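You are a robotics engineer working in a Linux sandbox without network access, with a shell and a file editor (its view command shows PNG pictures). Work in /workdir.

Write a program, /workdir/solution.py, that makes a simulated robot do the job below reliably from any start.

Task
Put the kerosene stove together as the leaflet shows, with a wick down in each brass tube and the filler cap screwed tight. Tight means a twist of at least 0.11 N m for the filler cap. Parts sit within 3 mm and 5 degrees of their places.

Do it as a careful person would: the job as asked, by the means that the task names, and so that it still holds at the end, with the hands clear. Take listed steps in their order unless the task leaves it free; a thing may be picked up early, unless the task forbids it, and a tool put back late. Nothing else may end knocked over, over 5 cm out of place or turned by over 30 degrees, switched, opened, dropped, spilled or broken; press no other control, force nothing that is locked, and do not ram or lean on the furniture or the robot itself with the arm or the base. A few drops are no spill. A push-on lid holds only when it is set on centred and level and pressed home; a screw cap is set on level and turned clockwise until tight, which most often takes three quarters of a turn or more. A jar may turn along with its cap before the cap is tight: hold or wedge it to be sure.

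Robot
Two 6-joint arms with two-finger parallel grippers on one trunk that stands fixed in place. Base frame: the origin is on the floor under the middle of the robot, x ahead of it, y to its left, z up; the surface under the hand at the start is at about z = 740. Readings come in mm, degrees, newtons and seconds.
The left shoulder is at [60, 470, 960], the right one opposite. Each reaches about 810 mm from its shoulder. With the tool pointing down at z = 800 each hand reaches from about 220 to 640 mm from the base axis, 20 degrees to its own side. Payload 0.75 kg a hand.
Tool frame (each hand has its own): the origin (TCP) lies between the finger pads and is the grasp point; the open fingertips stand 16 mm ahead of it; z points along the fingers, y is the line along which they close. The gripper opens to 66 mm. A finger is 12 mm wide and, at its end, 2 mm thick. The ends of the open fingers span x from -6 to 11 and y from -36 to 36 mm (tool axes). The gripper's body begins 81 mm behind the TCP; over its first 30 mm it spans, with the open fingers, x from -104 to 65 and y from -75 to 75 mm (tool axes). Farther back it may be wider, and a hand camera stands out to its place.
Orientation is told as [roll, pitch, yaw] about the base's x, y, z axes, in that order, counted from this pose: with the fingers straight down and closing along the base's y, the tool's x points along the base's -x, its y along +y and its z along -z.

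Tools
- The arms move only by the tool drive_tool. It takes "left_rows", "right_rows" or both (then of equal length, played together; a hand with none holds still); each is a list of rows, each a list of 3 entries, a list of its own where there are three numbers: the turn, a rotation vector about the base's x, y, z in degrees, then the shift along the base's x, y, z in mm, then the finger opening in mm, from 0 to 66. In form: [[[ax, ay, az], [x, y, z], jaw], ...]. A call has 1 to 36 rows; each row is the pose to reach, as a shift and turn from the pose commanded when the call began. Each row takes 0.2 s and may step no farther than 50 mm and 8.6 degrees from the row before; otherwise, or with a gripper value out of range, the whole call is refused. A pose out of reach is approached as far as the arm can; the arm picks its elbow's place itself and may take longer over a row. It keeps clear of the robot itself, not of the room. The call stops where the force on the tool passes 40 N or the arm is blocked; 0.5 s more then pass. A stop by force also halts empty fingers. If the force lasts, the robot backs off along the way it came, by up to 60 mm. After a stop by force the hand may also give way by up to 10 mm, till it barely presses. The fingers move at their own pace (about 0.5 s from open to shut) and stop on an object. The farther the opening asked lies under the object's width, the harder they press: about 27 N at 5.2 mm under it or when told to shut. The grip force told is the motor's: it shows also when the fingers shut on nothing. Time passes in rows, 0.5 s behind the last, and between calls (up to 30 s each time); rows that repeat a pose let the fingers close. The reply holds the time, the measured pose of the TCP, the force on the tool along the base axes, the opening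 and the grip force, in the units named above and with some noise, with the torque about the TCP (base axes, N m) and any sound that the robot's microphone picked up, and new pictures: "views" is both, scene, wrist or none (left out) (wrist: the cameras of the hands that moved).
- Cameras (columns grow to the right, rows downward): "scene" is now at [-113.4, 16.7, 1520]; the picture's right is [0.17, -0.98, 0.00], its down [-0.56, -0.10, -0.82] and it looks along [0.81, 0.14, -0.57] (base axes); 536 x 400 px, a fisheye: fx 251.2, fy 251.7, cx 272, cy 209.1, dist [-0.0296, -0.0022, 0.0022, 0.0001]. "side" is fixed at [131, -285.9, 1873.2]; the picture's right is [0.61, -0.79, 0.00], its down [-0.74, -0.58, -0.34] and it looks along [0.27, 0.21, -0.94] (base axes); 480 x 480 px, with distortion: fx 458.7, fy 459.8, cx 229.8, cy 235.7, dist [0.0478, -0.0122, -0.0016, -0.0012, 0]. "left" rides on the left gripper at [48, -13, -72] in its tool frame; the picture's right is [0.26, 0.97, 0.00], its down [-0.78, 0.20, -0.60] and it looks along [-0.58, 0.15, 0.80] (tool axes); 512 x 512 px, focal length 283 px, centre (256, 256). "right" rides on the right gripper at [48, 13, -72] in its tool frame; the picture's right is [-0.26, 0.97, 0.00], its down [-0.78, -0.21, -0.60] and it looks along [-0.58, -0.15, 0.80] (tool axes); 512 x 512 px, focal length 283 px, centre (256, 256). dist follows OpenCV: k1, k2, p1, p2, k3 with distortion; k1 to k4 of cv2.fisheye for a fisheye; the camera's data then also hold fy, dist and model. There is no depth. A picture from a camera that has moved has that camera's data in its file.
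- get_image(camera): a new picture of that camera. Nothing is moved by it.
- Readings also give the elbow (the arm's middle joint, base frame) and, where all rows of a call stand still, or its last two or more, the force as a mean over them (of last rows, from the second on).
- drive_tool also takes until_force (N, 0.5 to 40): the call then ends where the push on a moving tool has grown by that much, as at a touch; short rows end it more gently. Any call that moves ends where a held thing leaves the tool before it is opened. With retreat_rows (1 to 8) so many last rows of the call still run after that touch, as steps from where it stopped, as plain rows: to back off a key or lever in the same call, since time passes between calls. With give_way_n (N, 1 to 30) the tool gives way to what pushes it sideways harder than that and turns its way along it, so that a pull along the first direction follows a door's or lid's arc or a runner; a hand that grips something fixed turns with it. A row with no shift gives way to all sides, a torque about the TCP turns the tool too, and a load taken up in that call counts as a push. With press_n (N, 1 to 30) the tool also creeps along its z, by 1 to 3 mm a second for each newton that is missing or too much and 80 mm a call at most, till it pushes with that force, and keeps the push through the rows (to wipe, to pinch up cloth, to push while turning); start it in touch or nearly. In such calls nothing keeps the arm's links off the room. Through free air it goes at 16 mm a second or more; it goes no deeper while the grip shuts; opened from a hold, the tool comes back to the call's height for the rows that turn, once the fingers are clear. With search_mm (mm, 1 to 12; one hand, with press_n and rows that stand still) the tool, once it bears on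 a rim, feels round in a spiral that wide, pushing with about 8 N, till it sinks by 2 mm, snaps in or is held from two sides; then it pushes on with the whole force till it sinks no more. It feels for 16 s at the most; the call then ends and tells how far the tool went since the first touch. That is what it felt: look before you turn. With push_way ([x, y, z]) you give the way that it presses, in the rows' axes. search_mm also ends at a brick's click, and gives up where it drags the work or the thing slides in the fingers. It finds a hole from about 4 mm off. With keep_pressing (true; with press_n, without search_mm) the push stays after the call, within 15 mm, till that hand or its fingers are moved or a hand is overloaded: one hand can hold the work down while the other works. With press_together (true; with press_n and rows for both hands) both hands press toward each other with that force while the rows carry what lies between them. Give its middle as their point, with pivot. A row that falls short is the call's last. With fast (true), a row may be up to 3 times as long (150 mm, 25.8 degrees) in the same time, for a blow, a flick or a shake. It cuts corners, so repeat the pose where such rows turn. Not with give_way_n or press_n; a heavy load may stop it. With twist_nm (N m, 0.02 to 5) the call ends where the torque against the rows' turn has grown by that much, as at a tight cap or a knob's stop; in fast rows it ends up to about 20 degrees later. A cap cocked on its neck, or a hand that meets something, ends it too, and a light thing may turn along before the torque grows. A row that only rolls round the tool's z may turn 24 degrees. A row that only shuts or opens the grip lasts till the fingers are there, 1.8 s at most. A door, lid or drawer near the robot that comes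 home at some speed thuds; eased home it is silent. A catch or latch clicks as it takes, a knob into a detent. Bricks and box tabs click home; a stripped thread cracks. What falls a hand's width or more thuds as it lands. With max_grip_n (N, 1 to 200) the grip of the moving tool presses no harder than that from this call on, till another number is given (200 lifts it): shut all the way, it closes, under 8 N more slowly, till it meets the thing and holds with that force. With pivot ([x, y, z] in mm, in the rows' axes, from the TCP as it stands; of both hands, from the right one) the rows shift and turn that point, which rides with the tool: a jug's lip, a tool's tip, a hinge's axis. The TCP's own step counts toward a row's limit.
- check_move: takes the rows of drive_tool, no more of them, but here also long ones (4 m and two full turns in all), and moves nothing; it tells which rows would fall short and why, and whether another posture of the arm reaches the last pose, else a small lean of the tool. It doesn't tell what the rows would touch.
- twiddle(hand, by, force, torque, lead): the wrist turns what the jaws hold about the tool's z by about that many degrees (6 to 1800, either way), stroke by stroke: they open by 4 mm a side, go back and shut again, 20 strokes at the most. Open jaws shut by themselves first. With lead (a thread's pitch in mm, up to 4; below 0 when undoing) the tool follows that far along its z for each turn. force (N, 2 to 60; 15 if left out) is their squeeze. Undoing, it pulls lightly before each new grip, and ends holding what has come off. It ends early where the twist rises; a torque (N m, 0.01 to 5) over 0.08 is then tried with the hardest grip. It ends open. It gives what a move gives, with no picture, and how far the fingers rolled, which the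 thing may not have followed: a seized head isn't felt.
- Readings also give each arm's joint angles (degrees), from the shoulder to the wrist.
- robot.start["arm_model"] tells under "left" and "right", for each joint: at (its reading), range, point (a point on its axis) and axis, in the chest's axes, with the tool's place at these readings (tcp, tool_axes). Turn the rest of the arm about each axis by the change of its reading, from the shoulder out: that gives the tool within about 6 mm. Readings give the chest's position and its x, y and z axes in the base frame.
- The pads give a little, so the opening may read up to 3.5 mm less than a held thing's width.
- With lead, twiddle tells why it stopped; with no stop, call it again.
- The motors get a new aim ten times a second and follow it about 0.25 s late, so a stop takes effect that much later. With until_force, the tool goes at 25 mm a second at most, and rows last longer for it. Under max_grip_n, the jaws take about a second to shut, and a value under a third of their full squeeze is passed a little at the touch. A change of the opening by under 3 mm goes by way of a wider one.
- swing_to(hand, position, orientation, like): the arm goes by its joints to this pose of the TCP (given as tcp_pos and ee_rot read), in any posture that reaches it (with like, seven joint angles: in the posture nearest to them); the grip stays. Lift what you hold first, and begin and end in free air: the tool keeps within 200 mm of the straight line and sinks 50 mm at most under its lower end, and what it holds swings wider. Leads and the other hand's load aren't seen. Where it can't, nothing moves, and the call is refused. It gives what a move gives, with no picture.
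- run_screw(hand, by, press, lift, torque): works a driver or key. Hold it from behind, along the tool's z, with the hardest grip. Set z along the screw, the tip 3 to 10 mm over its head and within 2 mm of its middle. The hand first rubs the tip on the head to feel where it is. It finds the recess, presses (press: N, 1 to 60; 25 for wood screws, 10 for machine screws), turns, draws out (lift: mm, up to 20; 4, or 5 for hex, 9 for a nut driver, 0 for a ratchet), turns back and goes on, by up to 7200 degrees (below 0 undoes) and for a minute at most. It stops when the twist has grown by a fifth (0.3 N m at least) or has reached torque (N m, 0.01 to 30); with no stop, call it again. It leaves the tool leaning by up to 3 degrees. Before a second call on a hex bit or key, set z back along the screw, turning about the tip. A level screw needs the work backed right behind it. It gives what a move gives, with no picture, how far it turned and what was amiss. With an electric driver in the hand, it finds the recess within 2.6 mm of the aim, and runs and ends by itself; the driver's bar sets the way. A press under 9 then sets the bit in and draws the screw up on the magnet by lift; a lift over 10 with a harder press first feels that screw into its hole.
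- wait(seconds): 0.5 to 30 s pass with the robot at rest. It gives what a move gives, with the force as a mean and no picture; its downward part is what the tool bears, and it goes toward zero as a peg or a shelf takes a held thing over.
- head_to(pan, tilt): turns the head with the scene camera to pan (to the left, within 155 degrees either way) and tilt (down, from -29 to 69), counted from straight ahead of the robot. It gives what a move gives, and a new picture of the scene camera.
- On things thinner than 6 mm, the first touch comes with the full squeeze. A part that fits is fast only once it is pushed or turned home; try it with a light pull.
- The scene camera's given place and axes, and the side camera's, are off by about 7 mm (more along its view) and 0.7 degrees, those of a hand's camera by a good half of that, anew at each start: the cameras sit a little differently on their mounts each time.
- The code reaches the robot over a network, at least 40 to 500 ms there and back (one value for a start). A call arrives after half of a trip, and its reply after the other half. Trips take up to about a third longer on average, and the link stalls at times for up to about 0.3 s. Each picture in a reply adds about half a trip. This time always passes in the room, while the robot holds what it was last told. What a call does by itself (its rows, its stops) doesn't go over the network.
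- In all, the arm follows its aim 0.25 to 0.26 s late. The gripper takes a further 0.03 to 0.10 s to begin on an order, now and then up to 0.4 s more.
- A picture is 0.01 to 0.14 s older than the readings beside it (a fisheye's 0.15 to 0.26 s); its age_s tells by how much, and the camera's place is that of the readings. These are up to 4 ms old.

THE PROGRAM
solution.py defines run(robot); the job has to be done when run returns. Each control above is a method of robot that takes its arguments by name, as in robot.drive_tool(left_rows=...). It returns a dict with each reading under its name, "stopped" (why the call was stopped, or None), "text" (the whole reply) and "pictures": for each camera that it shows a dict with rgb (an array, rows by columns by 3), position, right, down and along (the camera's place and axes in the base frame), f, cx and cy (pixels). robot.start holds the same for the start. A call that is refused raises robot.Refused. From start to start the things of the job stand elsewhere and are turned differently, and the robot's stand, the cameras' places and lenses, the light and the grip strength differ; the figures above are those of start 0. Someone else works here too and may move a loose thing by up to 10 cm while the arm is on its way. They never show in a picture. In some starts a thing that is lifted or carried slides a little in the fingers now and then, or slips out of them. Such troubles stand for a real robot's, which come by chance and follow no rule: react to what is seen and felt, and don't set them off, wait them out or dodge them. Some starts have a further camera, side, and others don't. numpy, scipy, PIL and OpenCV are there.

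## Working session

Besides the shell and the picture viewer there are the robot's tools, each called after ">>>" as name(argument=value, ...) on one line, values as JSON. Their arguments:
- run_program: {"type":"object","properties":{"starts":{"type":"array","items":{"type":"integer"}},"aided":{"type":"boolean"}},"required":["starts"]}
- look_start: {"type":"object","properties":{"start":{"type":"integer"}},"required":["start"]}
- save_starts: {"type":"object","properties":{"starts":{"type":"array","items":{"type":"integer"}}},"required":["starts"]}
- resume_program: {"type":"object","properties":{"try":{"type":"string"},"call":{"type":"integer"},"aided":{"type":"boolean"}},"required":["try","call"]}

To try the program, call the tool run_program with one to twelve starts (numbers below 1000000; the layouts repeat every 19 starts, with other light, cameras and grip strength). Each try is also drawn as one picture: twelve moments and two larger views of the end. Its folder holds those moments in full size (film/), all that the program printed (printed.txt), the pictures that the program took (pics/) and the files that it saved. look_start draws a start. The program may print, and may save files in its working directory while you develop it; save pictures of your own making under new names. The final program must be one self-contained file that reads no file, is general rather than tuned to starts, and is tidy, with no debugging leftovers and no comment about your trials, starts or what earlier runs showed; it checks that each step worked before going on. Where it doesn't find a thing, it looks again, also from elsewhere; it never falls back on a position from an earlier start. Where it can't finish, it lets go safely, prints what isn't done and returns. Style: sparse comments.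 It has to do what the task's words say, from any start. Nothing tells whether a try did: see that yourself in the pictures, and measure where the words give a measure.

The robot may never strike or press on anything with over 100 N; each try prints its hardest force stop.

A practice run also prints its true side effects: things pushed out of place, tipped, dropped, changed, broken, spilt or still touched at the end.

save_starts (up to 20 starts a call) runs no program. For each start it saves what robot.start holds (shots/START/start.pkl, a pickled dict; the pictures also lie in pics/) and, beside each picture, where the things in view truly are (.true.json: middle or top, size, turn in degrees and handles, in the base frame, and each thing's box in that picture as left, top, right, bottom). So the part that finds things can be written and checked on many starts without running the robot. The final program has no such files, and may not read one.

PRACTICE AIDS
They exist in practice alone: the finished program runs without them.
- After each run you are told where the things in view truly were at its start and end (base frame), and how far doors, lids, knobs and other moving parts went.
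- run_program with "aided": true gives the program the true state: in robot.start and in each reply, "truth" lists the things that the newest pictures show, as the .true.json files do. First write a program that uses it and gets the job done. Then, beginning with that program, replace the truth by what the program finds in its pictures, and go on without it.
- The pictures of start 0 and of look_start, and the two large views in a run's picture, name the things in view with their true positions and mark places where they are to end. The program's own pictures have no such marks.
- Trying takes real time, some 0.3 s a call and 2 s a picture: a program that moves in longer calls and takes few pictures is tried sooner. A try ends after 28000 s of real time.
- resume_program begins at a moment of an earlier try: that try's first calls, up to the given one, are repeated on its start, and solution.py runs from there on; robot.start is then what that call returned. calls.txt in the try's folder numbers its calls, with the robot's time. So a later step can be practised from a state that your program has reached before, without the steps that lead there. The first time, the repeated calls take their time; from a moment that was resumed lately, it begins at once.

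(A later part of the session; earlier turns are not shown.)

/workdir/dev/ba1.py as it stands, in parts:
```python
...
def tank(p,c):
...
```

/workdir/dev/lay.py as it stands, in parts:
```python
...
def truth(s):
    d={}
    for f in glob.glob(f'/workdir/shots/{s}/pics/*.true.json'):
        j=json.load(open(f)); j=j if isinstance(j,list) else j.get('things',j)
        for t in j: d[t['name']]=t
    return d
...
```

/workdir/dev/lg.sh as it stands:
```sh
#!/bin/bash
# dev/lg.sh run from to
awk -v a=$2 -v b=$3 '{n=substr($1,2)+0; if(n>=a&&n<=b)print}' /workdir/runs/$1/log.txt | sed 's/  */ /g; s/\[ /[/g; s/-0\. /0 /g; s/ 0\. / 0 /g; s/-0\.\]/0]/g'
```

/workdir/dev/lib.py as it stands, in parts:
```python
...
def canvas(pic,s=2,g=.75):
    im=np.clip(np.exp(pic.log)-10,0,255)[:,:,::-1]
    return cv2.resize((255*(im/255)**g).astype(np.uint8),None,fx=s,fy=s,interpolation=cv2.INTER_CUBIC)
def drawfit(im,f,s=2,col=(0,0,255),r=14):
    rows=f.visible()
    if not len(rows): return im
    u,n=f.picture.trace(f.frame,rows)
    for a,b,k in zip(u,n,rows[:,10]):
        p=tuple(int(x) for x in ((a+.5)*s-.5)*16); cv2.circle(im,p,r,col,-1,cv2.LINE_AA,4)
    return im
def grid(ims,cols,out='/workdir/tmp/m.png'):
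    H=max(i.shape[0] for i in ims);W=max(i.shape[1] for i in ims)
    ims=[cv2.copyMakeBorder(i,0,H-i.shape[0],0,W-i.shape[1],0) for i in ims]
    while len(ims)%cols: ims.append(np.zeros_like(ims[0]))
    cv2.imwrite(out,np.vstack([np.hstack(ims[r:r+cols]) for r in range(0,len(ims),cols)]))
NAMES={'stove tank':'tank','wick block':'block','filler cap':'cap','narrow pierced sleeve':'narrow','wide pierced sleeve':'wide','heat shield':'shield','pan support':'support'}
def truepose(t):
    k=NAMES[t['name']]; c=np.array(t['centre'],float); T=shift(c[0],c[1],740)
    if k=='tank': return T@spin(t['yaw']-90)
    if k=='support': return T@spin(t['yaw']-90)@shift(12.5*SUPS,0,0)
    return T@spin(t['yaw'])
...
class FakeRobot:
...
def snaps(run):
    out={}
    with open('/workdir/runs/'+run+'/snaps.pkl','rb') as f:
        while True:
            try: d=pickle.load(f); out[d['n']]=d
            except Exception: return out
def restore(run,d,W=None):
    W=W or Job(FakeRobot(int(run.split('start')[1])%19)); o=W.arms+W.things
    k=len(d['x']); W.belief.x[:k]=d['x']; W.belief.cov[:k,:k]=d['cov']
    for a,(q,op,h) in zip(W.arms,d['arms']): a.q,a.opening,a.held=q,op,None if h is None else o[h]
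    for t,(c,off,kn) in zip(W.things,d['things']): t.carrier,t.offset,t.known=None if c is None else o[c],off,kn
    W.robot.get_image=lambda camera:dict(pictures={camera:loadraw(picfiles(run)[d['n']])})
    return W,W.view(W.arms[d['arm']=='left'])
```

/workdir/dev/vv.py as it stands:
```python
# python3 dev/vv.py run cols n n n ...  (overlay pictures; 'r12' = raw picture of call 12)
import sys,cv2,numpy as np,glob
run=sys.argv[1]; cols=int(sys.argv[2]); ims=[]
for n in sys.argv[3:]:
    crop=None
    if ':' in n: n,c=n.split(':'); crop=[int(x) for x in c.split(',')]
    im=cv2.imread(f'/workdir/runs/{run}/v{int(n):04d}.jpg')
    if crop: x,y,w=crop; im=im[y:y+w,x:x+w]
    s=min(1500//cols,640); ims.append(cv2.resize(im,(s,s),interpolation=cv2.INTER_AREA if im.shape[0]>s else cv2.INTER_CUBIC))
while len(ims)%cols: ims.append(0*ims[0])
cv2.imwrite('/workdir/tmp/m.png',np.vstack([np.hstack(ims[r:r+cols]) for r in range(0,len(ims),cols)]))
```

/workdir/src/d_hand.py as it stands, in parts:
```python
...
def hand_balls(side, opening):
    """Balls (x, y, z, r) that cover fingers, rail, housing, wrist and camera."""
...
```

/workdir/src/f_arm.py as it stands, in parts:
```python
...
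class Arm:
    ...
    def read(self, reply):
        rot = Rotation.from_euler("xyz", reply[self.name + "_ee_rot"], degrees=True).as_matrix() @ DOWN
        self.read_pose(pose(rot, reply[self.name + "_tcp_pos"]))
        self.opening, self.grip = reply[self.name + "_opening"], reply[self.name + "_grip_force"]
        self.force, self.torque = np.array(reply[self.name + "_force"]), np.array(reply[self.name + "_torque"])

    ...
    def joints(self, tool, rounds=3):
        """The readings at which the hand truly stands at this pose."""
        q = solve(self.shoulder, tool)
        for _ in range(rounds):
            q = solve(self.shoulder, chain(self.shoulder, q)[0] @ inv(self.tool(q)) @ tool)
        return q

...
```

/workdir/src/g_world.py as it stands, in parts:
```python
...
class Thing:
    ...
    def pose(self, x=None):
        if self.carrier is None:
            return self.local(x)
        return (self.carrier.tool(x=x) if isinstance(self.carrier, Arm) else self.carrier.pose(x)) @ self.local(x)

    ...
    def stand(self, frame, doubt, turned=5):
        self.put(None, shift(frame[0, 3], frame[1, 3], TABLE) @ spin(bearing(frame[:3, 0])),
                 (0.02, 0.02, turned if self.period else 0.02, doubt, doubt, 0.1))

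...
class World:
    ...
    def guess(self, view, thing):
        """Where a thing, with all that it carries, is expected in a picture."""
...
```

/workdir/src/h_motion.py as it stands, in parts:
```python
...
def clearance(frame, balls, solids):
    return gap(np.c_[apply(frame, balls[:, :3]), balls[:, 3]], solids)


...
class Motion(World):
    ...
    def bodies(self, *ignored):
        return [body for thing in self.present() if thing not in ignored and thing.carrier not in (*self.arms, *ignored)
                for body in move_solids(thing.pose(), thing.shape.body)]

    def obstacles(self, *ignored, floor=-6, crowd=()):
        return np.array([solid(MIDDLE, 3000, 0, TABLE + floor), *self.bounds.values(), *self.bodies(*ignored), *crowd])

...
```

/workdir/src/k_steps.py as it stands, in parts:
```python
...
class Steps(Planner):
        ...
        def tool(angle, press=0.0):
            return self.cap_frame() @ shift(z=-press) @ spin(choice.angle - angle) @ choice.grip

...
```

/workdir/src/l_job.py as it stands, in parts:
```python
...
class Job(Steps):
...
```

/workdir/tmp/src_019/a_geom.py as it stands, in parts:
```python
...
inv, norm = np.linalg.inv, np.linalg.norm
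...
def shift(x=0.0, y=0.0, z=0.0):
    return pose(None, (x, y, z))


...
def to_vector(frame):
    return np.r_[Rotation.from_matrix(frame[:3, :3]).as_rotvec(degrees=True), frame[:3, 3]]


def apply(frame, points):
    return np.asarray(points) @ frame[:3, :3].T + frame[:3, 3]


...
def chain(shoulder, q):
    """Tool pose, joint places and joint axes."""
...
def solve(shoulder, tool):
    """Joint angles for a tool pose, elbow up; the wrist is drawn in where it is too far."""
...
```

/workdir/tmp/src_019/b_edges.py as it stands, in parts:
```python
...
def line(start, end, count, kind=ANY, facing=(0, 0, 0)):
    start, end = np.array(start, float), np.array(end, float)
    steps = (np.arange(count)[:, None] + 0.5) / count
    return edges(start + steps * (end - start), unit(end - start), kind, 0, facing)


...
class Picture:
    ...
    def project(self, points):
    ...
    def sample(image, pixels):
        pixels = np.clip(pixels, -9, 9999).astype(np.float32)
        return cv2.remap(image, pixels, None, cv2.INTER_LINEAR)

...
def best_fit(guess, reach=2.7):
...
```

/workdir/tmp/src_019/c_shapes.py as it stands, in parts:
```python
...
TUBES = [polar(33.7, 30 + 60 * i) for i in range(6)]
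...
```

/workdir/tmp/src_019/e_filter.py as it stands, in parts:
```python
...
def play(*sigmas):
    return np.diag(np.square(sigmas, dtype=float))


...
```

View /workdir/tmp/m0.png

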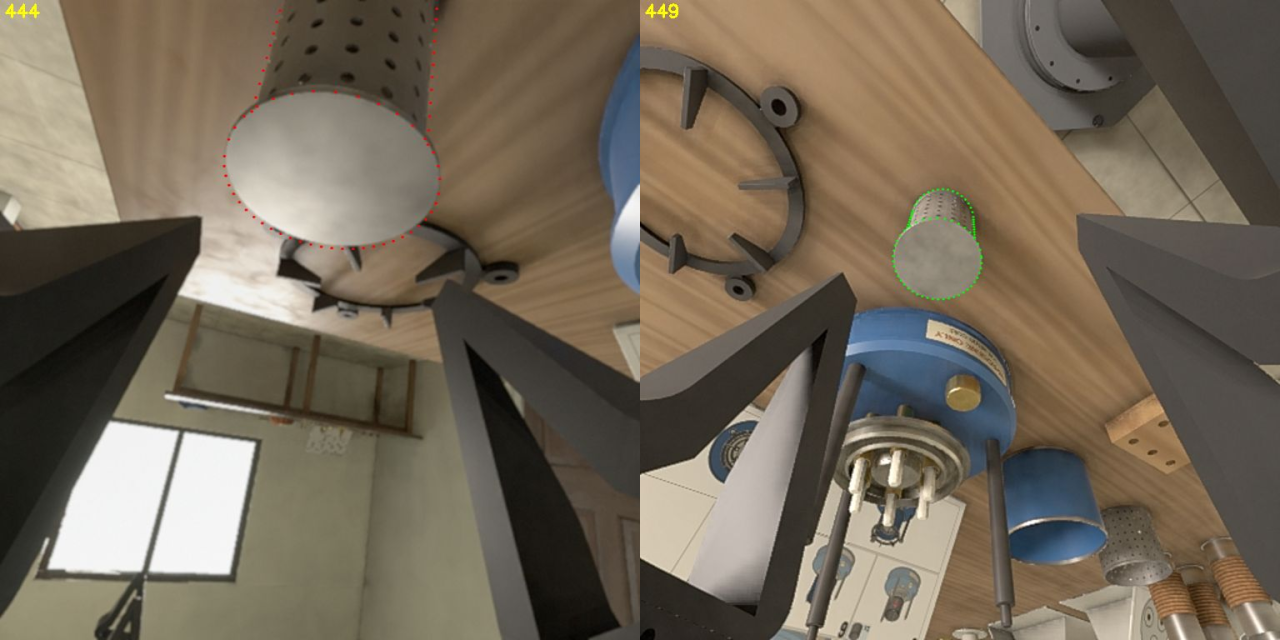

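View /workdir/tmp/m.png

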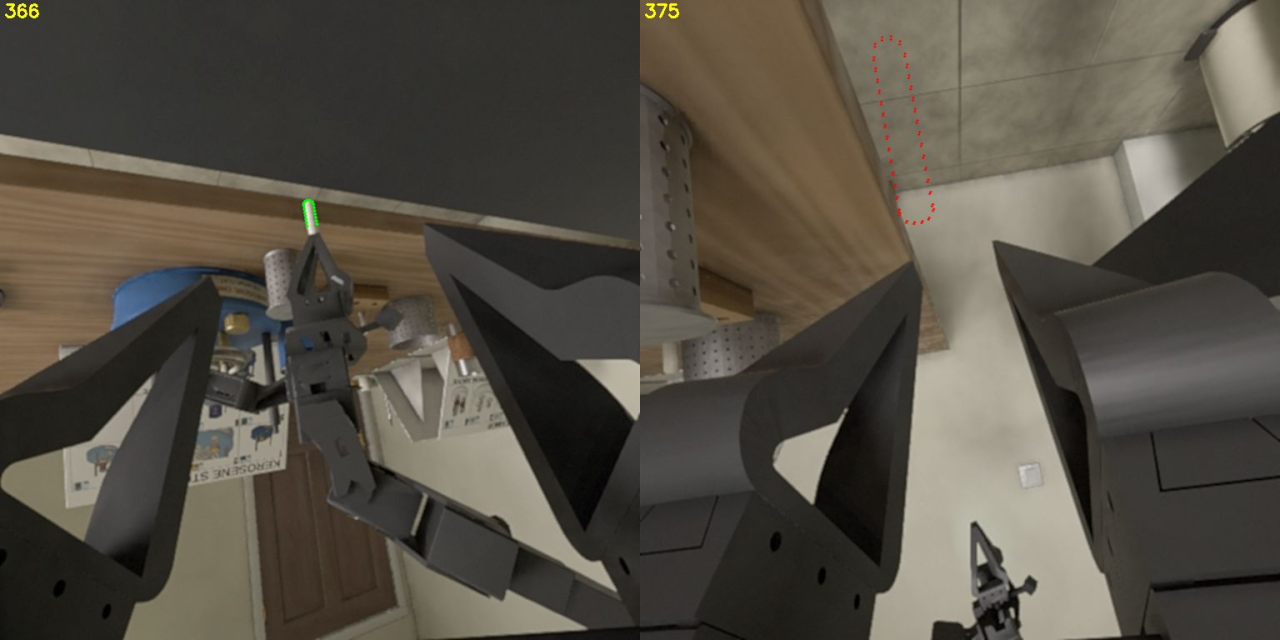

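```bash
cd /workdir; cat dev/lib.py | head -60; grep -A12 'TAKE narrow' runs/023_start12/log.txt | sed 's/  */ /g; s/\[ /[/g' | cut -c1-170 | tail -22
```

```text
import sys,os,glob,json,pickle,time
os.environ.setdefault('OMP_NUM_THREADS','1'); os.environ.setdefault('OPENBLAS_NUM_THREADS','1')
for _f in sorted(glob.glob('/workdir/src/[a-z]_*.py')): exec(compile(open(_f).read(),_f,'exec'))
np.set_printoptions(precision=2,suppress=True,linewidth=170)
def loadraw(path):
    d=json.load(open(path[:-4]+'.json')); d['rgb']=cv2.imread(path)[:,:,::-1].copy(); return d
def canvas(pic,s=2,g=.75):
    im=np.clip(np.exp(pic.log)-10,0,255)[:,:,::-1]
    return cv2.resize((255*(im/255)**g).astype(np.uint8),None,fx=s,fy=s,interpolation=cv2.INTER_CUBIC)
def drawfit(im,f,s=2,col=(0,0,255),r=14):
    rows=f.visible()
    if not len(rows): return im
    u,n=f.picture.trace(f.frame,rows)
    for a,b,k in zip(u,n,rows[:,10]):
        p=tuple(int(x) for x in ((a+.5)*s-.5)*16); cv2.circle(im,p,r,col,-1,cv2.LINE_AA,4)
    return im
def grid(ims,cols,out='/workdir/tmp/m.png'):
    H=max(i.shape[0] for i in ims);W=max(i.shape[1] for i in ims)
    ims=[cv2.copyMakeBorder(i,0,H-i.shape[0],0,W-i.shape[1],0) for i in ims]
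    while len(ims)%cols: ims.append(np.zeros_like(ims[0]))
    cv2.imwrite(out,np.vstack([np.hstack(ims[r:r+cols]) for r in range(0,len(ims),cols)]))
NAMES={'stove tank':'tank','wick block':'block','filler cap':'cap','narrow pierced sleeve':'narrow','wide pierced sleeve':'wide','heat shield':'shield','pan support':'support'}
def truepose(t):
    k=NAMES[t['name']]; c=np.array(t['centre'],float); T=shift(c[0],c[1],740)
    if k=='tank': return T@spin(t['yaw']-90)
    if k=='support': return T@spin(t['yaw']-90)@shift(12.5*SUPS,0,0)
    return T@spin(t['yaw'])
SUPS=1
class FakeRobot:
    def __init__(s,n): s.start=pickle.load(open(f'/workdir/shots/{n%38}/start.pkl','rb'))
import re
def picfiles(run):
    run='/workdir/runs/'+run
    pics=sorted(f for f in glob.glob(run+'/pics/*.png') if not f.split('/')[-1].startswith('000'))
    num=[int(l.split()[0]) for l in open(run+'/calls.txt') if 'get_image' in l or 'head_to' in l]
    return dict(zip(num,pics))
def snaps(run):
    out={}
    with open('/workdir/runs/'+run+'/snaps.pkl','rb') as f:
        while True:
            try: d=pickle.load(f); out[d['n']]=d
            except Exception: return out
def restore(run,d,W=None):
    W=W or Job(FakeRobot(int(run.split('start')[1])%19)); o=W.arms+W.things
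    k=len(d['x']); W.belief.x[:k]=d['x']; W.belief.cov[:k,:k]=d['cov']
    for a,(q,op,h) in zip(W.arms,d['arms']): a.q,a.opening,a.held=q,op,None if h is None else o[h]
    for t,(c,off,kn) in zip(W.things,d['things']): t.carrier,t.offset,t.known=None if c is None else o[c],off,kn
    W.robot.get_image=lambda camera:dict(pictures={camera:loadraw(picfiles(run)[d['n']])})
    return W,W.view(W.arms[d['arm']=='left'])
[461] see narrow sleeve ok 0.88/1 n13 [-0. 0. -0. 0.9 0.7 -0. ]
[463] TRUTH moved narrow pierced sleeve [330. -78. 776.] [280. -43. 776.] -95.0 -93.0 0
[463] see narrow sleeve NO 0.01/0 n69 [-0. 0. -0. -0.1 -0. -0. ]
[463] see narrow sleeve NO 0.03/1 n62 [-0. -0. 0. -1.7 5.7 -0.1]
[463] TROUBLE in take the narrow sleeve is not where it was
[463] RECOVER
[464] FIND narrow sleeve
[468] see narrow sleeve ok 0.72/1 n76 [-0.1 -0.1 -0. 3. -7.6 0. ]
[468] = recognize True [283. -40.9 740. ] y-0 true [280.0, -43.0, 776.0] y-93.0 t0 z[740.0, 813.0]
[468] TAKE narrow sleeve <0.61 left t35 a320>
[471] see tank ok 0.64/1 n451 [0.1 -0. 0.2 1.1 -0.3 -0.3]
[471] see pan support ok 0.66/0 n229 [0. 0. -0.1 0. -0. 0.1]
[473] see narrow sleeve ok 0.56/1 n67 [0. -0. -0. -0. 0.7 -0.7]
[480] see narrow sleeve ok 0.37/1 n84 [0. 0.1 0. 0.1 -0.2 -0.4]
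[481] jaw 0 op 54.6 grip 34 F[-0.2 0.4 3.1] T[10. -11. 3.]
[482] SET_IN left [0. 0. 92.] 170
[484] see tank ok 0.70/1 n89 [0.1 0.2 0.1 -0.7 0.3 0.7]
[486] = watch [-107.3 -100.8 90.7] t35 y96
[487] see tank ok 0.55/1 n476 [0. 0. -0. 0.7 -0.1 0.4]
[488] see tank ok 0.77/1 n163 [-0.1 -0.1 0. 0.2 -0.3 -0.1]
[488] see narrow sleeve ok 0.63/1 n60 [0.1 0.1 -0. 0.5 -0.1 1.2]
[488] see narrow sleeve ok 0.36/3 n71 [0.4 -1.1 -0. 0.2 -0.4 0.1]
```

```bash
cd /workdir; cat > tmp/n1.py <<'E'
exec(open('/workdir/dev/lib.py').read())
run='023_start31'; S=snaps(run); ims=[]
W,v=restore(run,S[444]); g=W.guess(v,W.narrow); print(np.sqrt(np.diag(g.spread)),g.frame[:3,3])
for sp,signed in ((0,True),(0,False),(1,True),(1,False)):
    g=W.guess(v,W.narrow); g.signed=signed
    if sp: g.spread=g.spread+play(1,1,0,3,3,4)
    f=best_fit(g); print(sp,signed,f.score,f.count,to_vector(inv(f.prior)@f.frame))
    ims.append(drawfit(canvas(v.picture,2),f)[:480,250:800])
grid(ims,2)
E
python3 tmp/n1.py; python3 - <<'E'
import glob,re,collections
d=collections.defaultdict(list)
for f in glob.glob('/workdir/runs/023_*/log.txt'):
    for l in open(f):
        m=re.search(r'see (.*) (ok|NO) ([\d.]+)/(\d+) n(\d+)',l)
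        if m: d[m.group(1)].append(float(m.group(3)))
import numpy as np
for k,v in d.items(): print(k,len(v),np.percentile(v,[2,5,10,25,50]).round(2))
E
```

```text
[0.2  0.21 0.29 0.88 0.91 0.73] [  12.6  -101.34  117.62]
0 True 0.2778640668917597 66 [-0.02 -0.01 -0.03  0.52  0.47 -0.61]
0 False 0.3082167113435385 66 [-0.02  0.01 -0.03  0.44  0.43 -0.68]
1 True 0.4176770867854174 66 [ 0.66  0.2  -0.    0.4   0.86 -1.52]
1 False 0.6137911755030987 66 [ 0.56 -0.17 -0.01  0.96  0.51 -1.89]
tank 1299 [0.49 0.51 0.54 0.59 0.65]
heat shield 292 [0.42 0.49 0.55 0.65 0.71]
wick block 285 [0.42 0.5  0.54 0.62 0.71]
pan support 269 [0.39 0.43 0.48 0.52 0.58]
wide sleeve 299 [0.13 0.16 0.22 0.49 0.6 ]
narrow sleeve 398 [0.23 0.25 0.32 0.42 0.55]
filler cap 214 [0.36 0.43 0.47 0.54 0.66]
wick 1183 [0.42 0.52 0.63 0.72 0.81]
```

View /workdir/tmp/m.png

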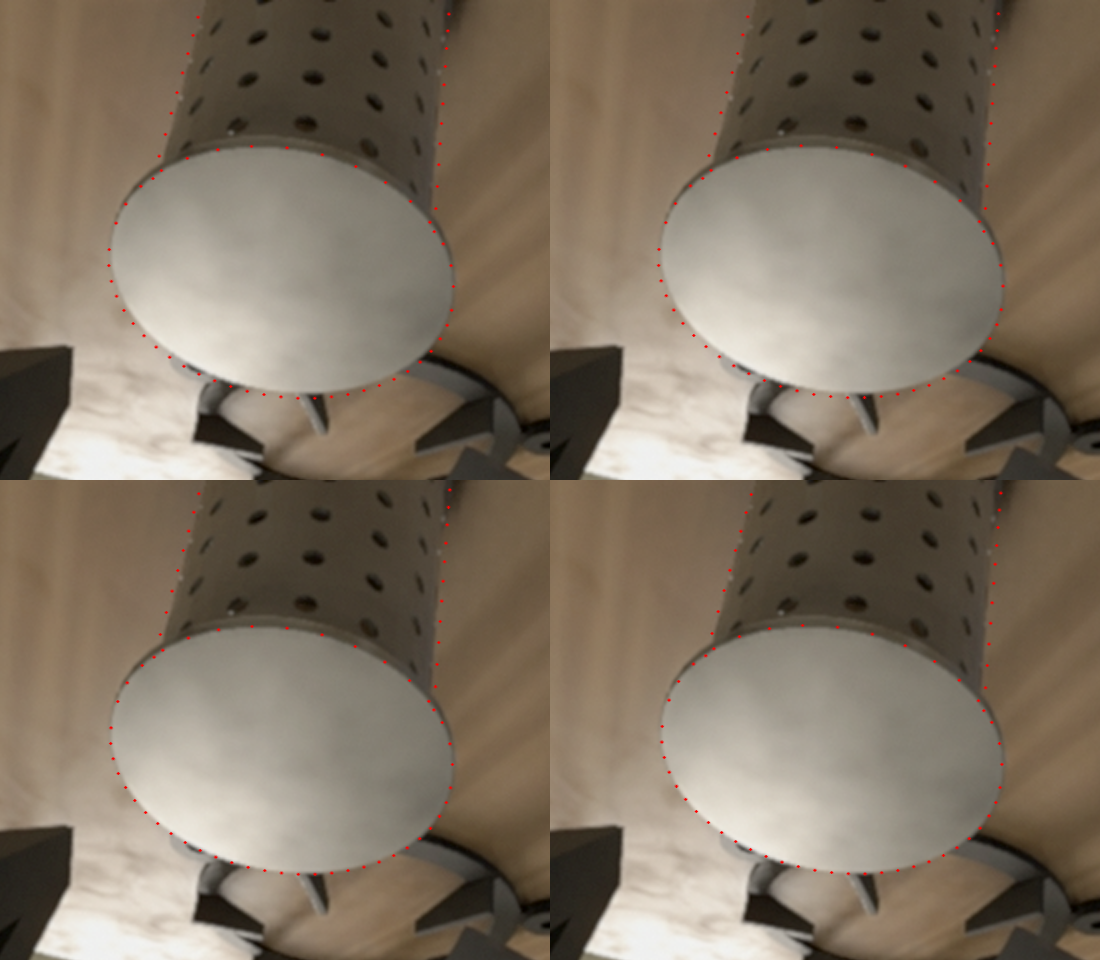

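```bash
cd /workdir; f(){ grep -vE '^\[[0-9]+\]   (see|jaw)' runs/$1/log.txt | sed 's/  */ /g; s/\[ /[/g' | grep -B$3 -A$4 -m$5 "$2" | cut -c1-190; echo; }; f 023_start36 'no clear way' 9 3 1; f 023_start34 'no clear way' 4 3 1;  f 023_start33 'does not go down' 4 0 3; f 023_start32 'does not go down' 4 0 1; f 023_start12 'does not go down' 4 0 1; f 023_start36 'does not go down' 3 0 2
```

```text
[504] TAKE narrow sleeve <0.01 right t0 a40>
[517] SET_IN right [0. 0. 92.] 40
[521] = watch [-55. 134.4 87.1] t35 y-116
[523] = gauge op 53.3 F[-1.2 -1.3 -1.2] pad [0.6 0.5 69.3] tilt 0.1 lean 1.6 [428.3 -123.3 875.4] true [426.0, -126.0, 913.0] y125.0 t2 z[875.0, 950.0]
[530] = gauge op 53.3 F[4.7 3.6 -0.4] pad [0.1 0.4 70.1] tilt 0.7 lean 0.6 [437.8 -118.8 849.1] true [435.0, -122.0, 887.0] y125.0 t0 z[850.0, 924.0]
[537] = gauge op 53.3 F[0.9 -0.4 1.8] pad [0.2 0.5 69.9] tilt 0.6 lean 0.2 [437.5 -118.8 831.3] true [434.0, -122.0, 869.0] y125.0 t1 z[832.0, 906.0]
[540] = check_seat true [434.0, -122.0, 868.0] y125.0 t0 z[832.0, 905.0]
[540] TAKE wide sleeve <0.65 left t0 a350>
[551] SET_ASIDE left [300. 0. 740.]
[552] TROUBLE in watch no clear way for the right arm
[556] TAKE wide sleeve <0.44 right t0 a130>
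[560] TRUTH moved wide pierced sleeve [545. 384. 778.] [298. -1. 778.] -84.0 -145.0 0
[572] SET_IN right [0. 0. 92.] 330

[391] = gauge op 8.0 F[1. 0.9 0.7] pad [0.1 -0.1 46.5] tilt 24.6 lean 0.1 [389. -70.2 830.4] true [388.0, -73.0, 857.0] y-170.0 t0 z[829.0, 885.0]
[394] = check_seat true [387.0, -73.0, 840.0] y-170.0 t0 z[812.0, 868.0]
[394] TAKE narrow sleeve <0.17 right t0 a50>
[408] SET_IN right [0. 0. 92.] 170
[411] TROUBLE in watch no clear way for the left arm
[411] RECOVER
[412] SET_IN right [0. 0. 92.] 170
[416] = watch [-118.6 83.3 88.2] t35 y-91

[266] = watch [1.6 115.6 78.8] t35 y-118
[268] = gauge op 8.5 F[2.1 2.3 1.8] pad [0.5 -0.4 45.7] tilt 35.2 lean 0.6 [476.8 -58.3 873.6] true [477.0, -53.0, 901.0] y-98.0 t1 z[873.0, 929.0]
[272] = gauge op 8.5 F[0.6 0.7 1.1] pad [0.6 -0.7 45.5] tilt 35.1 lean 0.4 [476.3 -59.7 852.5] true [477.0, -55.0, 880.0] y-98.0 t0 z[852.0, 908.0]
[281] = gauge op 8.5 F[0.8 -0.7 2.2] pad [0.2 0.2 38.9] tilt 36.4 lean 1.0 [477.5 -58.8 840.1] true [477.0, -54.0, 860.0] y-96.0 t3 z[832.0, 889.0]
[281] TROUBLE in set_in the wick does not go down into its place
--
[425] = watch [-143.3 86.9 100.2] t34 y-90
[427] = gauge op 52.8 F[-3.9 -3.5 -1.9] pad [-0.3 -0.2 68. ] tilt 15.8 lean 1.7 [442.1 -46.1 871.8] true [443.0, -40.0, 909.0] y8.0 t1 z[872.0, 946.0]
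[432] = gauge op 52.8 F[-1.8 -2.3 -1.8] pad [-0.5 -0.3 68.2] tilt 16.2 lean 0.1 [446.1 -42.6 852.2] true [446.0, -38.0, 890.0] y8.0 t1 z[852.0, 927.0]
[442] = gauge op 53.1 F[2.7 3.1 8. ] pad [-0.5 -0.3 68.2] tilt 17.4 lean 0.6 [447.7 -40.2 841.4] true [448.0, -36.0, 879.0] y8.0 t1 z[842.0, 917.0]
[442] TROUBLE in set_in the narrow sleeve does not go down into its place
--
[449] = watch [-123.6 74.8 88.3] t35 y-90
[451] = gauge op 52.8 F[1.5 -0.1 0.7] pad [-0.2 0.3 68.3] tilt 16.0 lean 1.2 [446.8 -42.1 874.1] true [447.0, -38.0, 912.0] y8.0 t1 z[875.0, 949.0]
[457] = gauge op 52.8 F[5. 5. -1.7] pad [-0.8 -0.3 68.2] tilt 17.3 lean 1.2 [446.3 -43. 852.1] true [447.0, -38.0, 890.0] y8.0 t0 z[853.0, 926.0]
[467] = gauge op 52.8 F[0.8 0.3 6. ] pad [-0.8 -0.3 68. ] tilt 17.6 lean 1.1 [446.4 -40.8 841.1] true [446.0, -37.0, 879.0] y8.0 t2 z[841.0, 917.0]
[467] TROUBLE in set_in the narrow sleeve does not go down into its place

[455] = watch [-98.1 75.6 71.7] t35 y-107
[457] = gauge op 54.6 F[-3.3 -3.8 -1.7] pad [0.6 0.4 69.2] tilt 34.9 lean 0.2 [511.7 21.9 873.7] true [515.0, 19.0, 912.0] y48.0 t1 z[875.0, 949.0]
[465] = gauge op 54.6 F[-1.8 -1.8 -1.4] pad [1. 1.8 68.4] tilt 49.0 lean 14.1 [507.3 11.1 854.3] true [516.0, 17.0, 891.0] y49.0 t14 z[847.0, 934.0]
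[476] = gauge op 54.6 F[1.8 -0.3 4.9] pad [1. 2.6 68.2] tilt 63.3 lean 12.7 [509.5 14.4 846.6] true [516.0, 18.0, 884.0] y50.0 t15 z[840.0, 928.0]
[476] TROUBLE in set_in the narrow sleeve does not go down into its place

[486] = watch [-107.3 -100.8 90.7] t35 y96
[488] = gauge op 54.6 F[-2. 2.1 -1.1] pad [0.3 1.2 67.9] tilt 34.3 lean 1.7 [508.9 23.5 879.5] true [506.0, 19.0, 915.0] y-102.0 t1 z[878.0, 952.0]
[494] = gauge op 54.6 F[-0.2 0.6 -0.7] pad [-2.1 1.8 70.3] tilt 35.7 lean 1.2 [507.8 21.8 849.6] true [506.0, 18.0, 888.0] y-102.0 t1 z[851.0, 925.0]
[505] = gauge op 54.6 F[6.3 -4.6 6.2] pad [-2.4 2. 70.2] tilt 40.3 lean 2.7 [507.5 25.6 840.9] true [505.0, 21.0, 879.0] y-102.0 t2 z[841.0, 916.0]
[505] TROUBLE in set_in the narrow sleeve does not go down into its place

[353] = gauge op 8.2 F[0.8 -0.3 -1. ] pad [0.8 0.2 47.6] tilt 45.2 lean 1.6 [423.1 -142.9 864. ] true [418.0, -148.0, 891.0] y-166.0 t1 z[863.0, 920.0]
[361] = gauge op 8.2 F[1.5 -0.4 -0.7] pad [1.1 0.1 47.5] tilt 45.0 lean 2.1 [424.2 -143.5 856.5] true [419.0, -148.0, 884.0] y-166.0 t2 z[856.0, 912.0]
[372] = gauge op 8.2 F[3.5 0.5 8.7] pad [2. 0. 47.6] tilt 36.6 lean 10.9 [430.8 -141.7 839.9] true [421.0, -148.0, 867.0] y-165.0 t9 z[839.0, 895.0]
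[372] TROUBLE in set_in the wick does not go down into its place
--
[419] = gauge op 8.1 F[0.5 1.3 1.6] pad [1.8 0. 46.4] tilt 45.5 lean 2.4 [423.4 -142.8 871.6] true [419.0, -148.0, 899.0] y-168.0 t3 z[870.0, 927.0]
[427] = gauge op 8.1 F[1.1 1.4 -1. ] pad [2. -0. 46.2] tilt 45.4 lean 1.9 [423.1 -144.4 855.1] true [418.0, -150.0, 882.0] y-167.0 t2 z[854.0, 910.0]
[438] = gauge op 8.1 F[3.4 2.5 10.1] pad [2.1 -0. 46.2] tilt 45.1 lean 3.7 [425.5 -141.4 844.4] true [420.0, -147.0, 871.0] y-168.0 t4 z[843.0, 899.0]
[438] TROUBLE in set_in the wick does not go down into its place
```

```bash
cd /workdir; dev/lg.sh 023_start35 141 156 | cut -c1-150; grep -n -E '^ *(14[89]|15[0-2]) ' runs/023_start35/calls.txt | cut -c1-200; python3 dev/vv.py 023_start35 2 149 155
```

```text
[141] see tank ok 0.64/0 n502 [0. 0 0 -0.7 -0.1 0.2]
[141] = recognize True [473.2 -107. 740. ] y3 true [474.0, -116.0, 841.0] y92.0 t0 z[740.0, 942.0]
[141] TOW [91.2 0 65. ] [left]
[143] see tank ok 0.62/1 n291 [-0.1 -0.1 0.2 0.7 -0.6 -0.4]
[145] see tank ok 0.65/1 n287 [0. 0 0 0.3 -0.1 -0.3]
[148] see tank ok 0.70/2 n235 [0. 0 0. -0.5 0.4 -0.2]
[150] jaw 0 op 14.5 grip 20 F[4.3 2. 0 ] T[1. 15. 7.]
[152] jaw 40 op 39.7 grip 0 F[1.5 0.8 -0.5] T[-5. 1. -1.]
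[155] see tank ok 0.64/0 n497 [0. 0 0 -0.5 -0.1 0.3]
[155] = recognize True [473.6 -106.9 740. ] y3 true [474.0, -116.0, 841.0] y92.0 t0 z[740.0, 942.0]
[155] TOW [91.2 0 65. ] [left]
148:148 412.5 s get_image
149:149 414.6 s drive_tool
150:150 416.0 s drive_tool
151:151 417.9 s drive_tool
152:152 419.8 s drive_tool[ WARN:0@0.021] global loadsave.cpp:275 findDecoder imread_('/workdir/runs/023_start35/v0149.jpg'): can't open/read file: check file path/integrity
Traceback (most recent call last):
  File "/workdir/dev/vv.py", line 9, in <module>
    s=min(1500//cols,640); ims.append(cv2.resize(im,(s,s),interpolation=cv2.INTER_AREA if im.shape[0]>s else cv2.INTER_CUBIC))
                                                                                          ^^^^^^^^
AttributeError: 'NoneType' object has no attribute 'shape'
```

```bash
cd /workdir; dev/lg.sh 023_start36 585 628 | grep -v ' see ' | cut -c1-150 | head -24; cat > tmp/n2.py <<'E'
exec(open('/workdir/dev/lib.py').read())
run='023_start36'; S=snaps(run)
for n in (353,361,372,419,427):
    W,v=restore(run,S[n]); a=[a for a in W.arms if a.held][0]
    print(n,a.name,a.q,norm(chain(np.zeros(3),a.q)[1][-1]),a.tool()[:3,3],W.tank.place,[ (inv(shift(*apply(W.tank.pose(),t)))@a.held.pose())[:2,3] for t in TUBES if norm((apply(W.tank.pose(),t)-a.held.place)[:2])<15])
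n=max(S); W,v=restore(run,S[n]); print(n,[(a.name,a.q,a.tool()[:3,3]) for a in W.arms])
E
python3 tmp/n2.py; dev/lg.sh 023_start36 330 352 | grep -v ' see ' | cut -c1-150;  dev/lg.sh 023_start36 372 392 | grep -v ' see ' | cut -c1-150
```

```text
[589] = gauge op 1.5 F[0.5 0.1 2.8] pad [-35.6 -31.3 66.8] tilt 0.9 lean 0.5 [436.8 -118.2 832. ] true [433.0, -123.0, 870.0] y-148.0 t0 z[832.0, 909.
[590] jaw 10 op 9.3 grip 0 F[-0.3 -0.8 0.5] T[0. -2. -3.]
[592] = check_seat true [433.0, -122.0, 870.0] y-148.0 t0 z[832.0, 908.0]
[592] TAKE heat shield <1.15 left t0 a350>
[603] jaw 0 op 2.1 grip 34 F[0.5 -0.7 1.1] T[6. 1. 5.]
[604] SET_ASIDE left [450. 75. 740.]
[606] = watch [-186.4 -95.3 83.5] t36 y55
[608] = gauge op 2.1 F[-1.9 1.6 -2. ] pad [10. 60.7 85.8] tilt 0.5 lean 0.6 [451.1 77.6 771.7] true [448.0, 74.0, 818.0] y92.0 t1 z[771.0, 866.0]
[612] = gauge op 2.1 F[5.8 -3.6 -3.3] pad [10. 60.7 85.8] tilt 0.6 lean 0.4 [450.4 76.5 746.5] true [447.0, 73.0, 793.0] y92.0 t1 z[746.0, 840.0]
[617] = gauge op 2.1 F[-1.3 1.1 -1. ] pad [10. 60.7 85.7] tilt 0.6 lean 0.1 [450.9 74.8 740.3] true [448.0, 71.0, 787.0] y92.0 t0 z[740.0, 834.0]
[618] jaw 10 op 9.5 grip 0 F[2.1 -0.7 0.4] T[7. 3. -4.]
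[619] TAKE heat shield <0.90 right t35 a80>
[620] text: left hand out of reach, approached as far as the arm can: row 15 (row 15: the arm is stretched; short by 9.0 mm and 0.0 degrees)
[624] TROUBLE in take no clear way for the left arm
[624] RECOVER
[625] TAKE heat shield <0.90 right t35 a80>
[625] TROUBLE in take no clear way for the left arm
[625] RECOVER
[625] TAKE heat shield <0.90 right t35 a80>
[625] TROUBLE in take no clear way for the left arm
[625] RECOVER
[625] TAKE heat shield <0.90 right t35 a80>
[625] TROUBLE in take no clear way for the left arm
[625] RECOVER
353 right [ 51.43  12.45 115.58 -65.28  30.87  91.24] 371.55432178394165 [ 420.35 -143.51  918.57] [ 437.9  -118.36  739.95] [array([5.55, 3.21])]
361 right [ 51.28  13.37 116.17 -68.39  30.16  94.43] 369.08326318545915 [ 421.04 -144.22  911.46] [ 437.9  -118.31  739.95] [array([5.98, 2.4 ])]
372 right [ 51.19  15.52 117.44 -75.78  28.92 101.92] 363.75360645673754 [ 421.49 -144.28  894.23] [ 437.96 -118.2   739.95] [array([6.82, 2.21])]
419 right [ 51.43  11.85 115.35 -65.14  31.51  93.24] 372.5266381678906 [ 421.51 -144.57  925.01] [ 437.52 -118.19  739.95] [array([6.87, 2.75])]
427 right [ 51.32  13.76 116.35 -69.59  30.5   97.63] 368.345889203273 [ 421.34 -145.56  908.81] [ 437.57 -118.14  739.95] [array([5.64, 1.2 ])]
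624 [('right', array([58.23, 43.39, 47.15,  3.66, 57.36, -3.32]), array([392.28, 104.  , 969.34])), ('left', array([-38.73,  44.81,  17.85,  -2.38, 114.89,  -7.03]), array([ 469.9 ,  136.67, 1066.97]))]
[332] = check_seat true [447.0, -154.0, 840.0] y-155.0 t0 z[812.0, 868.0]
[332] TAKE wick <0.95 right t45 a0>
[346] jaw 0 op 8.4 grip 33 F[0.4 -0.2 0.5] T[-4. 2. 2.]
[347] SET_IN right [0 -33.7 72. ] 50
[351] = watch [-7.9 140. 94.3] t35 y-106
[372] = gauge op 8.2 F[3.5 0.5 8.7] pad [2. 0 47.6] tilt 36.6 lean 10.9 [430.8 -141.7 839.9] true [421.0, -148.0, 867.0] y-165.0 t9 z[839.0, 895.0]
[372] TROUBLE in set_in the wick does not go down into its place
[372] RECOVER
[374] SET_IN right [-29.2 16.8 72. ] 100
[379] = watch [-70.7 92.3 82.4] t34 y-123
[381] = gauge op 8.2 F[1. -0.6 1.2] pad [2.3 0 46.8] tilt 37.2 lean 0.4 [424.2 -85.2 867.3] true [421.0, -88.0, 894.0] y-113.0 t2 z[866.0, 922.0]
[389] = gauge op 8.2 F[1.6 1.4 -1.5] pad [2.4 0 46.8] tilt 37.0 lean 1.0 [425.8 -85.9 854.1] true [422.0, -89.0, 881.0] y-115.0 t1 z[853.0, 909.0]
```

```bash
cd /workdir; cat > tmp/n2.py <<'E'
exec(open('/workdir/dev/lib.py').read())
run='023_start36'; S=snaps(run)
for n in (345,349,353,361,372,381,389,419,427):
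    n=min(S,key=lambda k:abs(k-n)); W,v=restore(run,S[n]); a=W.arms[0]; band,cov,aim,jaw,sh=S[n]['bands'][0]
    print(n,a.q.round(1),'aim-q',solve(sh,aim)-a.q,'band',band[:6],band[6:])
    if a.held:
        T=a.tool(); q=a.joints(T); print('   roundtrip',to_vector(inv(T)@a.tool(q)), 'clear',clearance(T,hand_balls(a.side,8),W.obstacles()))
print(W.belief.x[a.errors])
E
python3 tmp/n2.py; python3 dev/vv.py 023_start36 2 360 361
```

```text
343 [ 59.8  57.   58.9  38.3  26.7 -49. ] aim-q [ 0.28 -1.25 -1.59 -4.05  0.2   5.67] band [ 0.02 -0.38 -1.03 -2.52  0.42  3.42] [0.2  0.8  0.25 0.24 0.05 0.42]
349 [ 51.1   1.2 108.2 -44.4  39.6  66. ] aim-q [ 0.03 -0.26 -3.01  0.89  2.53  0.22] band [ 0.23  0.86 -1.88 -2.03  1.56  3.17] [0.19 0.8  0.26 0.24 0.05 0.44]
   roundtrip [ 0. -0.  0. -0. -0.  0.] clear 85.37789645398152
353 [ 51.4  12.5 115.6 -65.3  30.9  91.2] aim-q [ 0.18 -0.88 -2.46  3.78  2.02 -3.01] band [ 0.15 -0.07 -2.01 -1.62  1.97  2.79] [0.18 0.7  0.26 0.23 0.05 0.43]
   roundtrip [ 0. -0.  0. -0. -0.  0.] clear 35.49742458418078
361 [ 51.3  13.4 116.2 -68.4  30.2  94.4] aim-q [-0.05 -1.41 -2.5   3.53  1.97 -2.39] band [ 0.2  -0.01 -1.83 -0.25  2.11  1.51] [0.24 0.63 0.23 0.27 0.05 0.46]
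   roundtrip [ 0. -0.  0. -0.  0.  0.] clear 32.72821759227195
372 [ 51.2  15.5 117.4 -75.8  28.9 101.9] aim-q [ 0.45 -0.26 -1.23  4.89  1.75 -2.68] band [ 0.23  0.03 -1.65  0.48  2.21  0.85] [0.26 0.63 0.25 0.31 0.05 0.49]
   roundtrip [-0. -0.  0. -0.  0.  0.] clear 21.19148250919453
381 [ 39.4  19.   99.3  32.5  33.5 -49.5] aim-q [ 0.51 -1.11 -1.82 -2.95  0.59  5.26] band [ 0.11 -0.18 -1.66 -1.29  1.02  2.07] [0.24 0.62 0.26 0.3  0.06 0.48]
   roundtrip [ 0.  0.  0.  0.  0. -0.] clear 35.08811430616156
389 [ 39.6  19.7 101.8  35.1  29.1 -51.9] aim-q [ 0.35 -1.8  -1.95 -3.49  0.68  5.48] band [ 0.09 -0.4  -1.14 -2.27  0.47  3.16] [0.21 0.66 0.19 0.34 0.05 0.55]
   roundtrip [ 0.  0.  0.  0. -0. -0.] clear 30.555659300944015
419 [ 51.4  11.8 115.3 -65.1  31.5  93.2] aim-q [-0.1  -0.68 -2.37  2.86  2.27 -2.04] band [-0.06 -0.14 -1.62 -1.47  2.02  3.3 ] [0.2  0.66 0.15 0.33 0.06 0.56]
   roundtrip [ 0. -0.  0. -0. -0.  0.] clear 35.607403918135816
427 [ 51.3  13.8 116.3 -69.6  30.5  97.6] aim-q [ 0.01 -1.5  -2.65  4.14  2.2  -2.99] band [ 0.09 -0.2  -1.72 -0.15  1.97  2.06] [0.23 0.6  0.16 0.39 0.05 0.61]
   roundtrip [ 0. -0.  0. -0.  0.  0.] clear 29.730357998825657
[ 1.29  0.21 -0.3  -2.3  -1.73  1.08  0.   -0.04  0.25 -0.39 -0.7   0.    0.02  0.17  0.02  0.14  2.1   0.44]
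```

View /workdir/tmp/m.png

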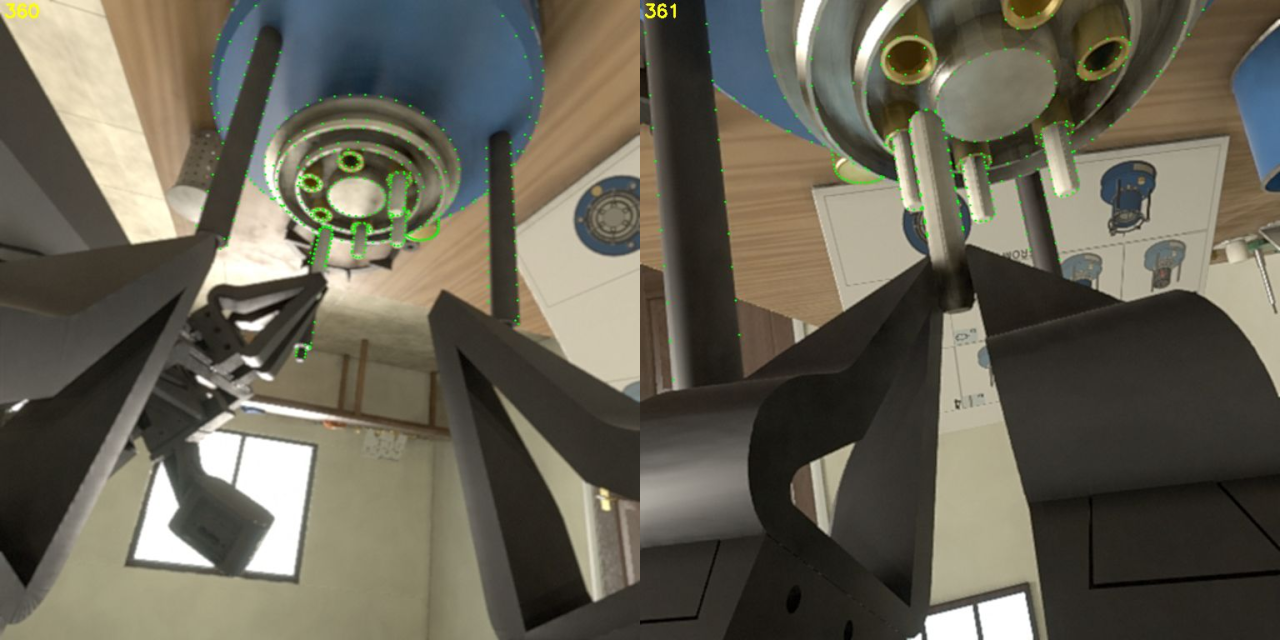

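```bash
cd /workdir; grep -h 'text:' runs/023_*/log.txt | sed -E 's/^\[[0-9]+\] +//; s/[0-9.]+/N/g' | sort | uniq -c | sort -rn | head; grep -H 'out of reach,' runs/023_*/log.txt | sed 's/runs.023_//; s/.log.txt//; s/out of reach, approached as far as the arm can//' | cut -c1-210 | head -30; cat > tmp/n3.py <<'E'
exec(open('/workdir/dev/lib.py').read())
for s in (36,37):
  S=snaps('023_start%d'%s); last=-99
  for n,d in S.items():
    i=d['arm']=='left'
    if i==0 and n-last>25:
        last=n; band,cov,aim,jaw,sh=d['bands'][i]; T=chain(sh,d['arms'][i][0])[0]
        print(s,n,Rotation.from_matrix(aim[:3,:3]@T[:3,:3].T).as_rotvec(degrees=True).round(1),(aim[:3,3]-T[:3,3]).round(1))
E
python3 tmp/n3.py | head -22
```

```text
      2 text: left hand out of reach, approached as far as the arm can: row N (row N: the arm is stretched; short by N mm and N degrees)
      2 text: heard: thud
start36:[620]   text: left hand : row 15 (row 15: the arm is stretched; short by 9.0 mm and 0.0 degrees)
start36:[628]   text: left hand : row 1 (row 1: the arm is stretched; short by 45.0 mm and 3.0 degrees)
36 7 [ 1.6 -1.2  0.1] [-0.3 -1.4 15.5]
36 43 [ 1.6 -2.1 -0.2] [ 1.3 -0.7 23.7]
36 71 [ 1.  -1.4 -0.2] [ 1.   1.  12.4]
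36 99 [ 0.9 -1.1 -0.4] [2.9 2.6 9.2]
36 130 [ 0.7 -0.9  0.8] [ 3.4  3.9 12.8]
36 162 [ 0.8 -1.   0.7] [ 3.2  4.4 11.9]
36 193 [ 0.7 -1.   0.5] [ 3.2  4.5 11.6]
36 222 [ 1.9 -2.2 -1.7] [ 7.3  5.4 30.4]
36 249 [ 0.8 -0.8 -2.2] [ 5.4  3.8 16.4]
36 276 [ 0.4 -0.8 -1.9] [ 5.2  3.3 19. ]
36 302 [ 1.  -0.4 -1.9] [ 3.9  6.8 19.6]
36 332 [ 0.1 -0.7 -2.1] [ 6.4  1.6 12.9]
36 361 [ 1.8 -1.  -2. ] [ 7.   3.5 22.5]
36 389 [ 1.2 -1.2 -1.9] [ 6.4  4.5 25.4]
36 415 [ 1.7 -1.1 -1.9] [ 5.8 -0.7 23.7]
36 443 [ 0.7 -0.2 -2. ] [ 4.5  1.1 13.9]
36 475 [ 1.2 -0.4 -2. ] [ 3.1  6.9 22.2]
36 504 [ 0.4 -1.7 -1.8] [ 8.6  2.  17.6]
36 530 [ 0.3 -2.5 -1.2] [ 4.9  3.8 27.5]
36 560 [ 1.4 -1.8 -1.7] [ 4.8  0.1 27.6]
36 589 [ 0.2 -2.  -1.7] [ 6.2  3.4 17.7]
36 616 [ 1.  -0.5 -2.2] [ 6.1  3.3 18.3]
```

```bash
cd /workdir; cat dev/lay.py | head -20; cat > tmp/e1.py <<'E'
exec(open('/workdir/dev/lib.py').read())
sys.path.insert(0,'/workdir/dev'); import lay
ims=[]
for n in range(19):
    W=Job(FakeRobot(n)); tr={NAMES[k]:truepose(t) for k,t in lay.truth(n).items() if k in NAMES}
    for k,T in tr.items(): getattr(W,k).stand(T,1)
    near=min(b[0]-b[2] for b in W.bodies())
    d=W.robot.start['pictures']['scene']; p=Picture(d); back=inv(p.camera)
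    xs=np.arange(100,420,3.); ys=np.arange(-500,500,10.)
    P=np.stack([*np.meshgrid(ys,xs)[::-1],np.full((len(xs),len(ys)),740.)],-1)
    im=p.sample(d['rgb'],p.project(apply(back,P)))[:,:,::-1].copy(); im=cv2.resize(im,(300,320)); cv2.line(im,(0,int(near-100)),(60,int(near-100)),(0,0,255),1)
    for x in (200,300): cv2.line(im,(280,x-100),(300,x-100),(0,255,0),1)
    cv2.putText(im,'%d: %.0f'%(n,near),(3,15),0,.5,(0,255,255),1); ims.append(im)
grid(ims,5)
E
python3 tmp/e1.py
```

```text
import json,glob,numpy as np
N={'stove tank':'tank','wick block':'block','filler cap':'cap','narrow pierced sleeve':'narrow','wide pierced sleeve':'wide','heat shield':'shield','pan support':'support'}
def truth(s):
    d={}
    for f in glob.glob(f'/workdir/shots/{s}/pics/*.true.json'):
        j=json.load(open(f)); j=j if isinstance(j,list) else j.get('things',j)
        for t in j: d[t['name']]=t
    return d
if __name__=='__main__':
  for s in [i+k for i in range(19) for k in(0,19)]:
    d=truth(s); o=f'{s:2d} '
    for k,v in N.items():
        if k in d:
            c=d[k]['centre']; o+=f"{v[:3]}({c[0]:.0f},{c[1]:.0f}"+(f",{d[k]['yaw']:.0f}" if v in('tank','block') else '')+') '
    if 'stove tank' in d:
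        c=d['stove tank']['centre']; o+=f"z{c[2]} dR {np.hypot(c[0]-60,c[1]+470):.0f} dL {np.hypot(c[0]-60,c[1]-470):.0f}"
    print(o)
  print(truth(0).keys())
```

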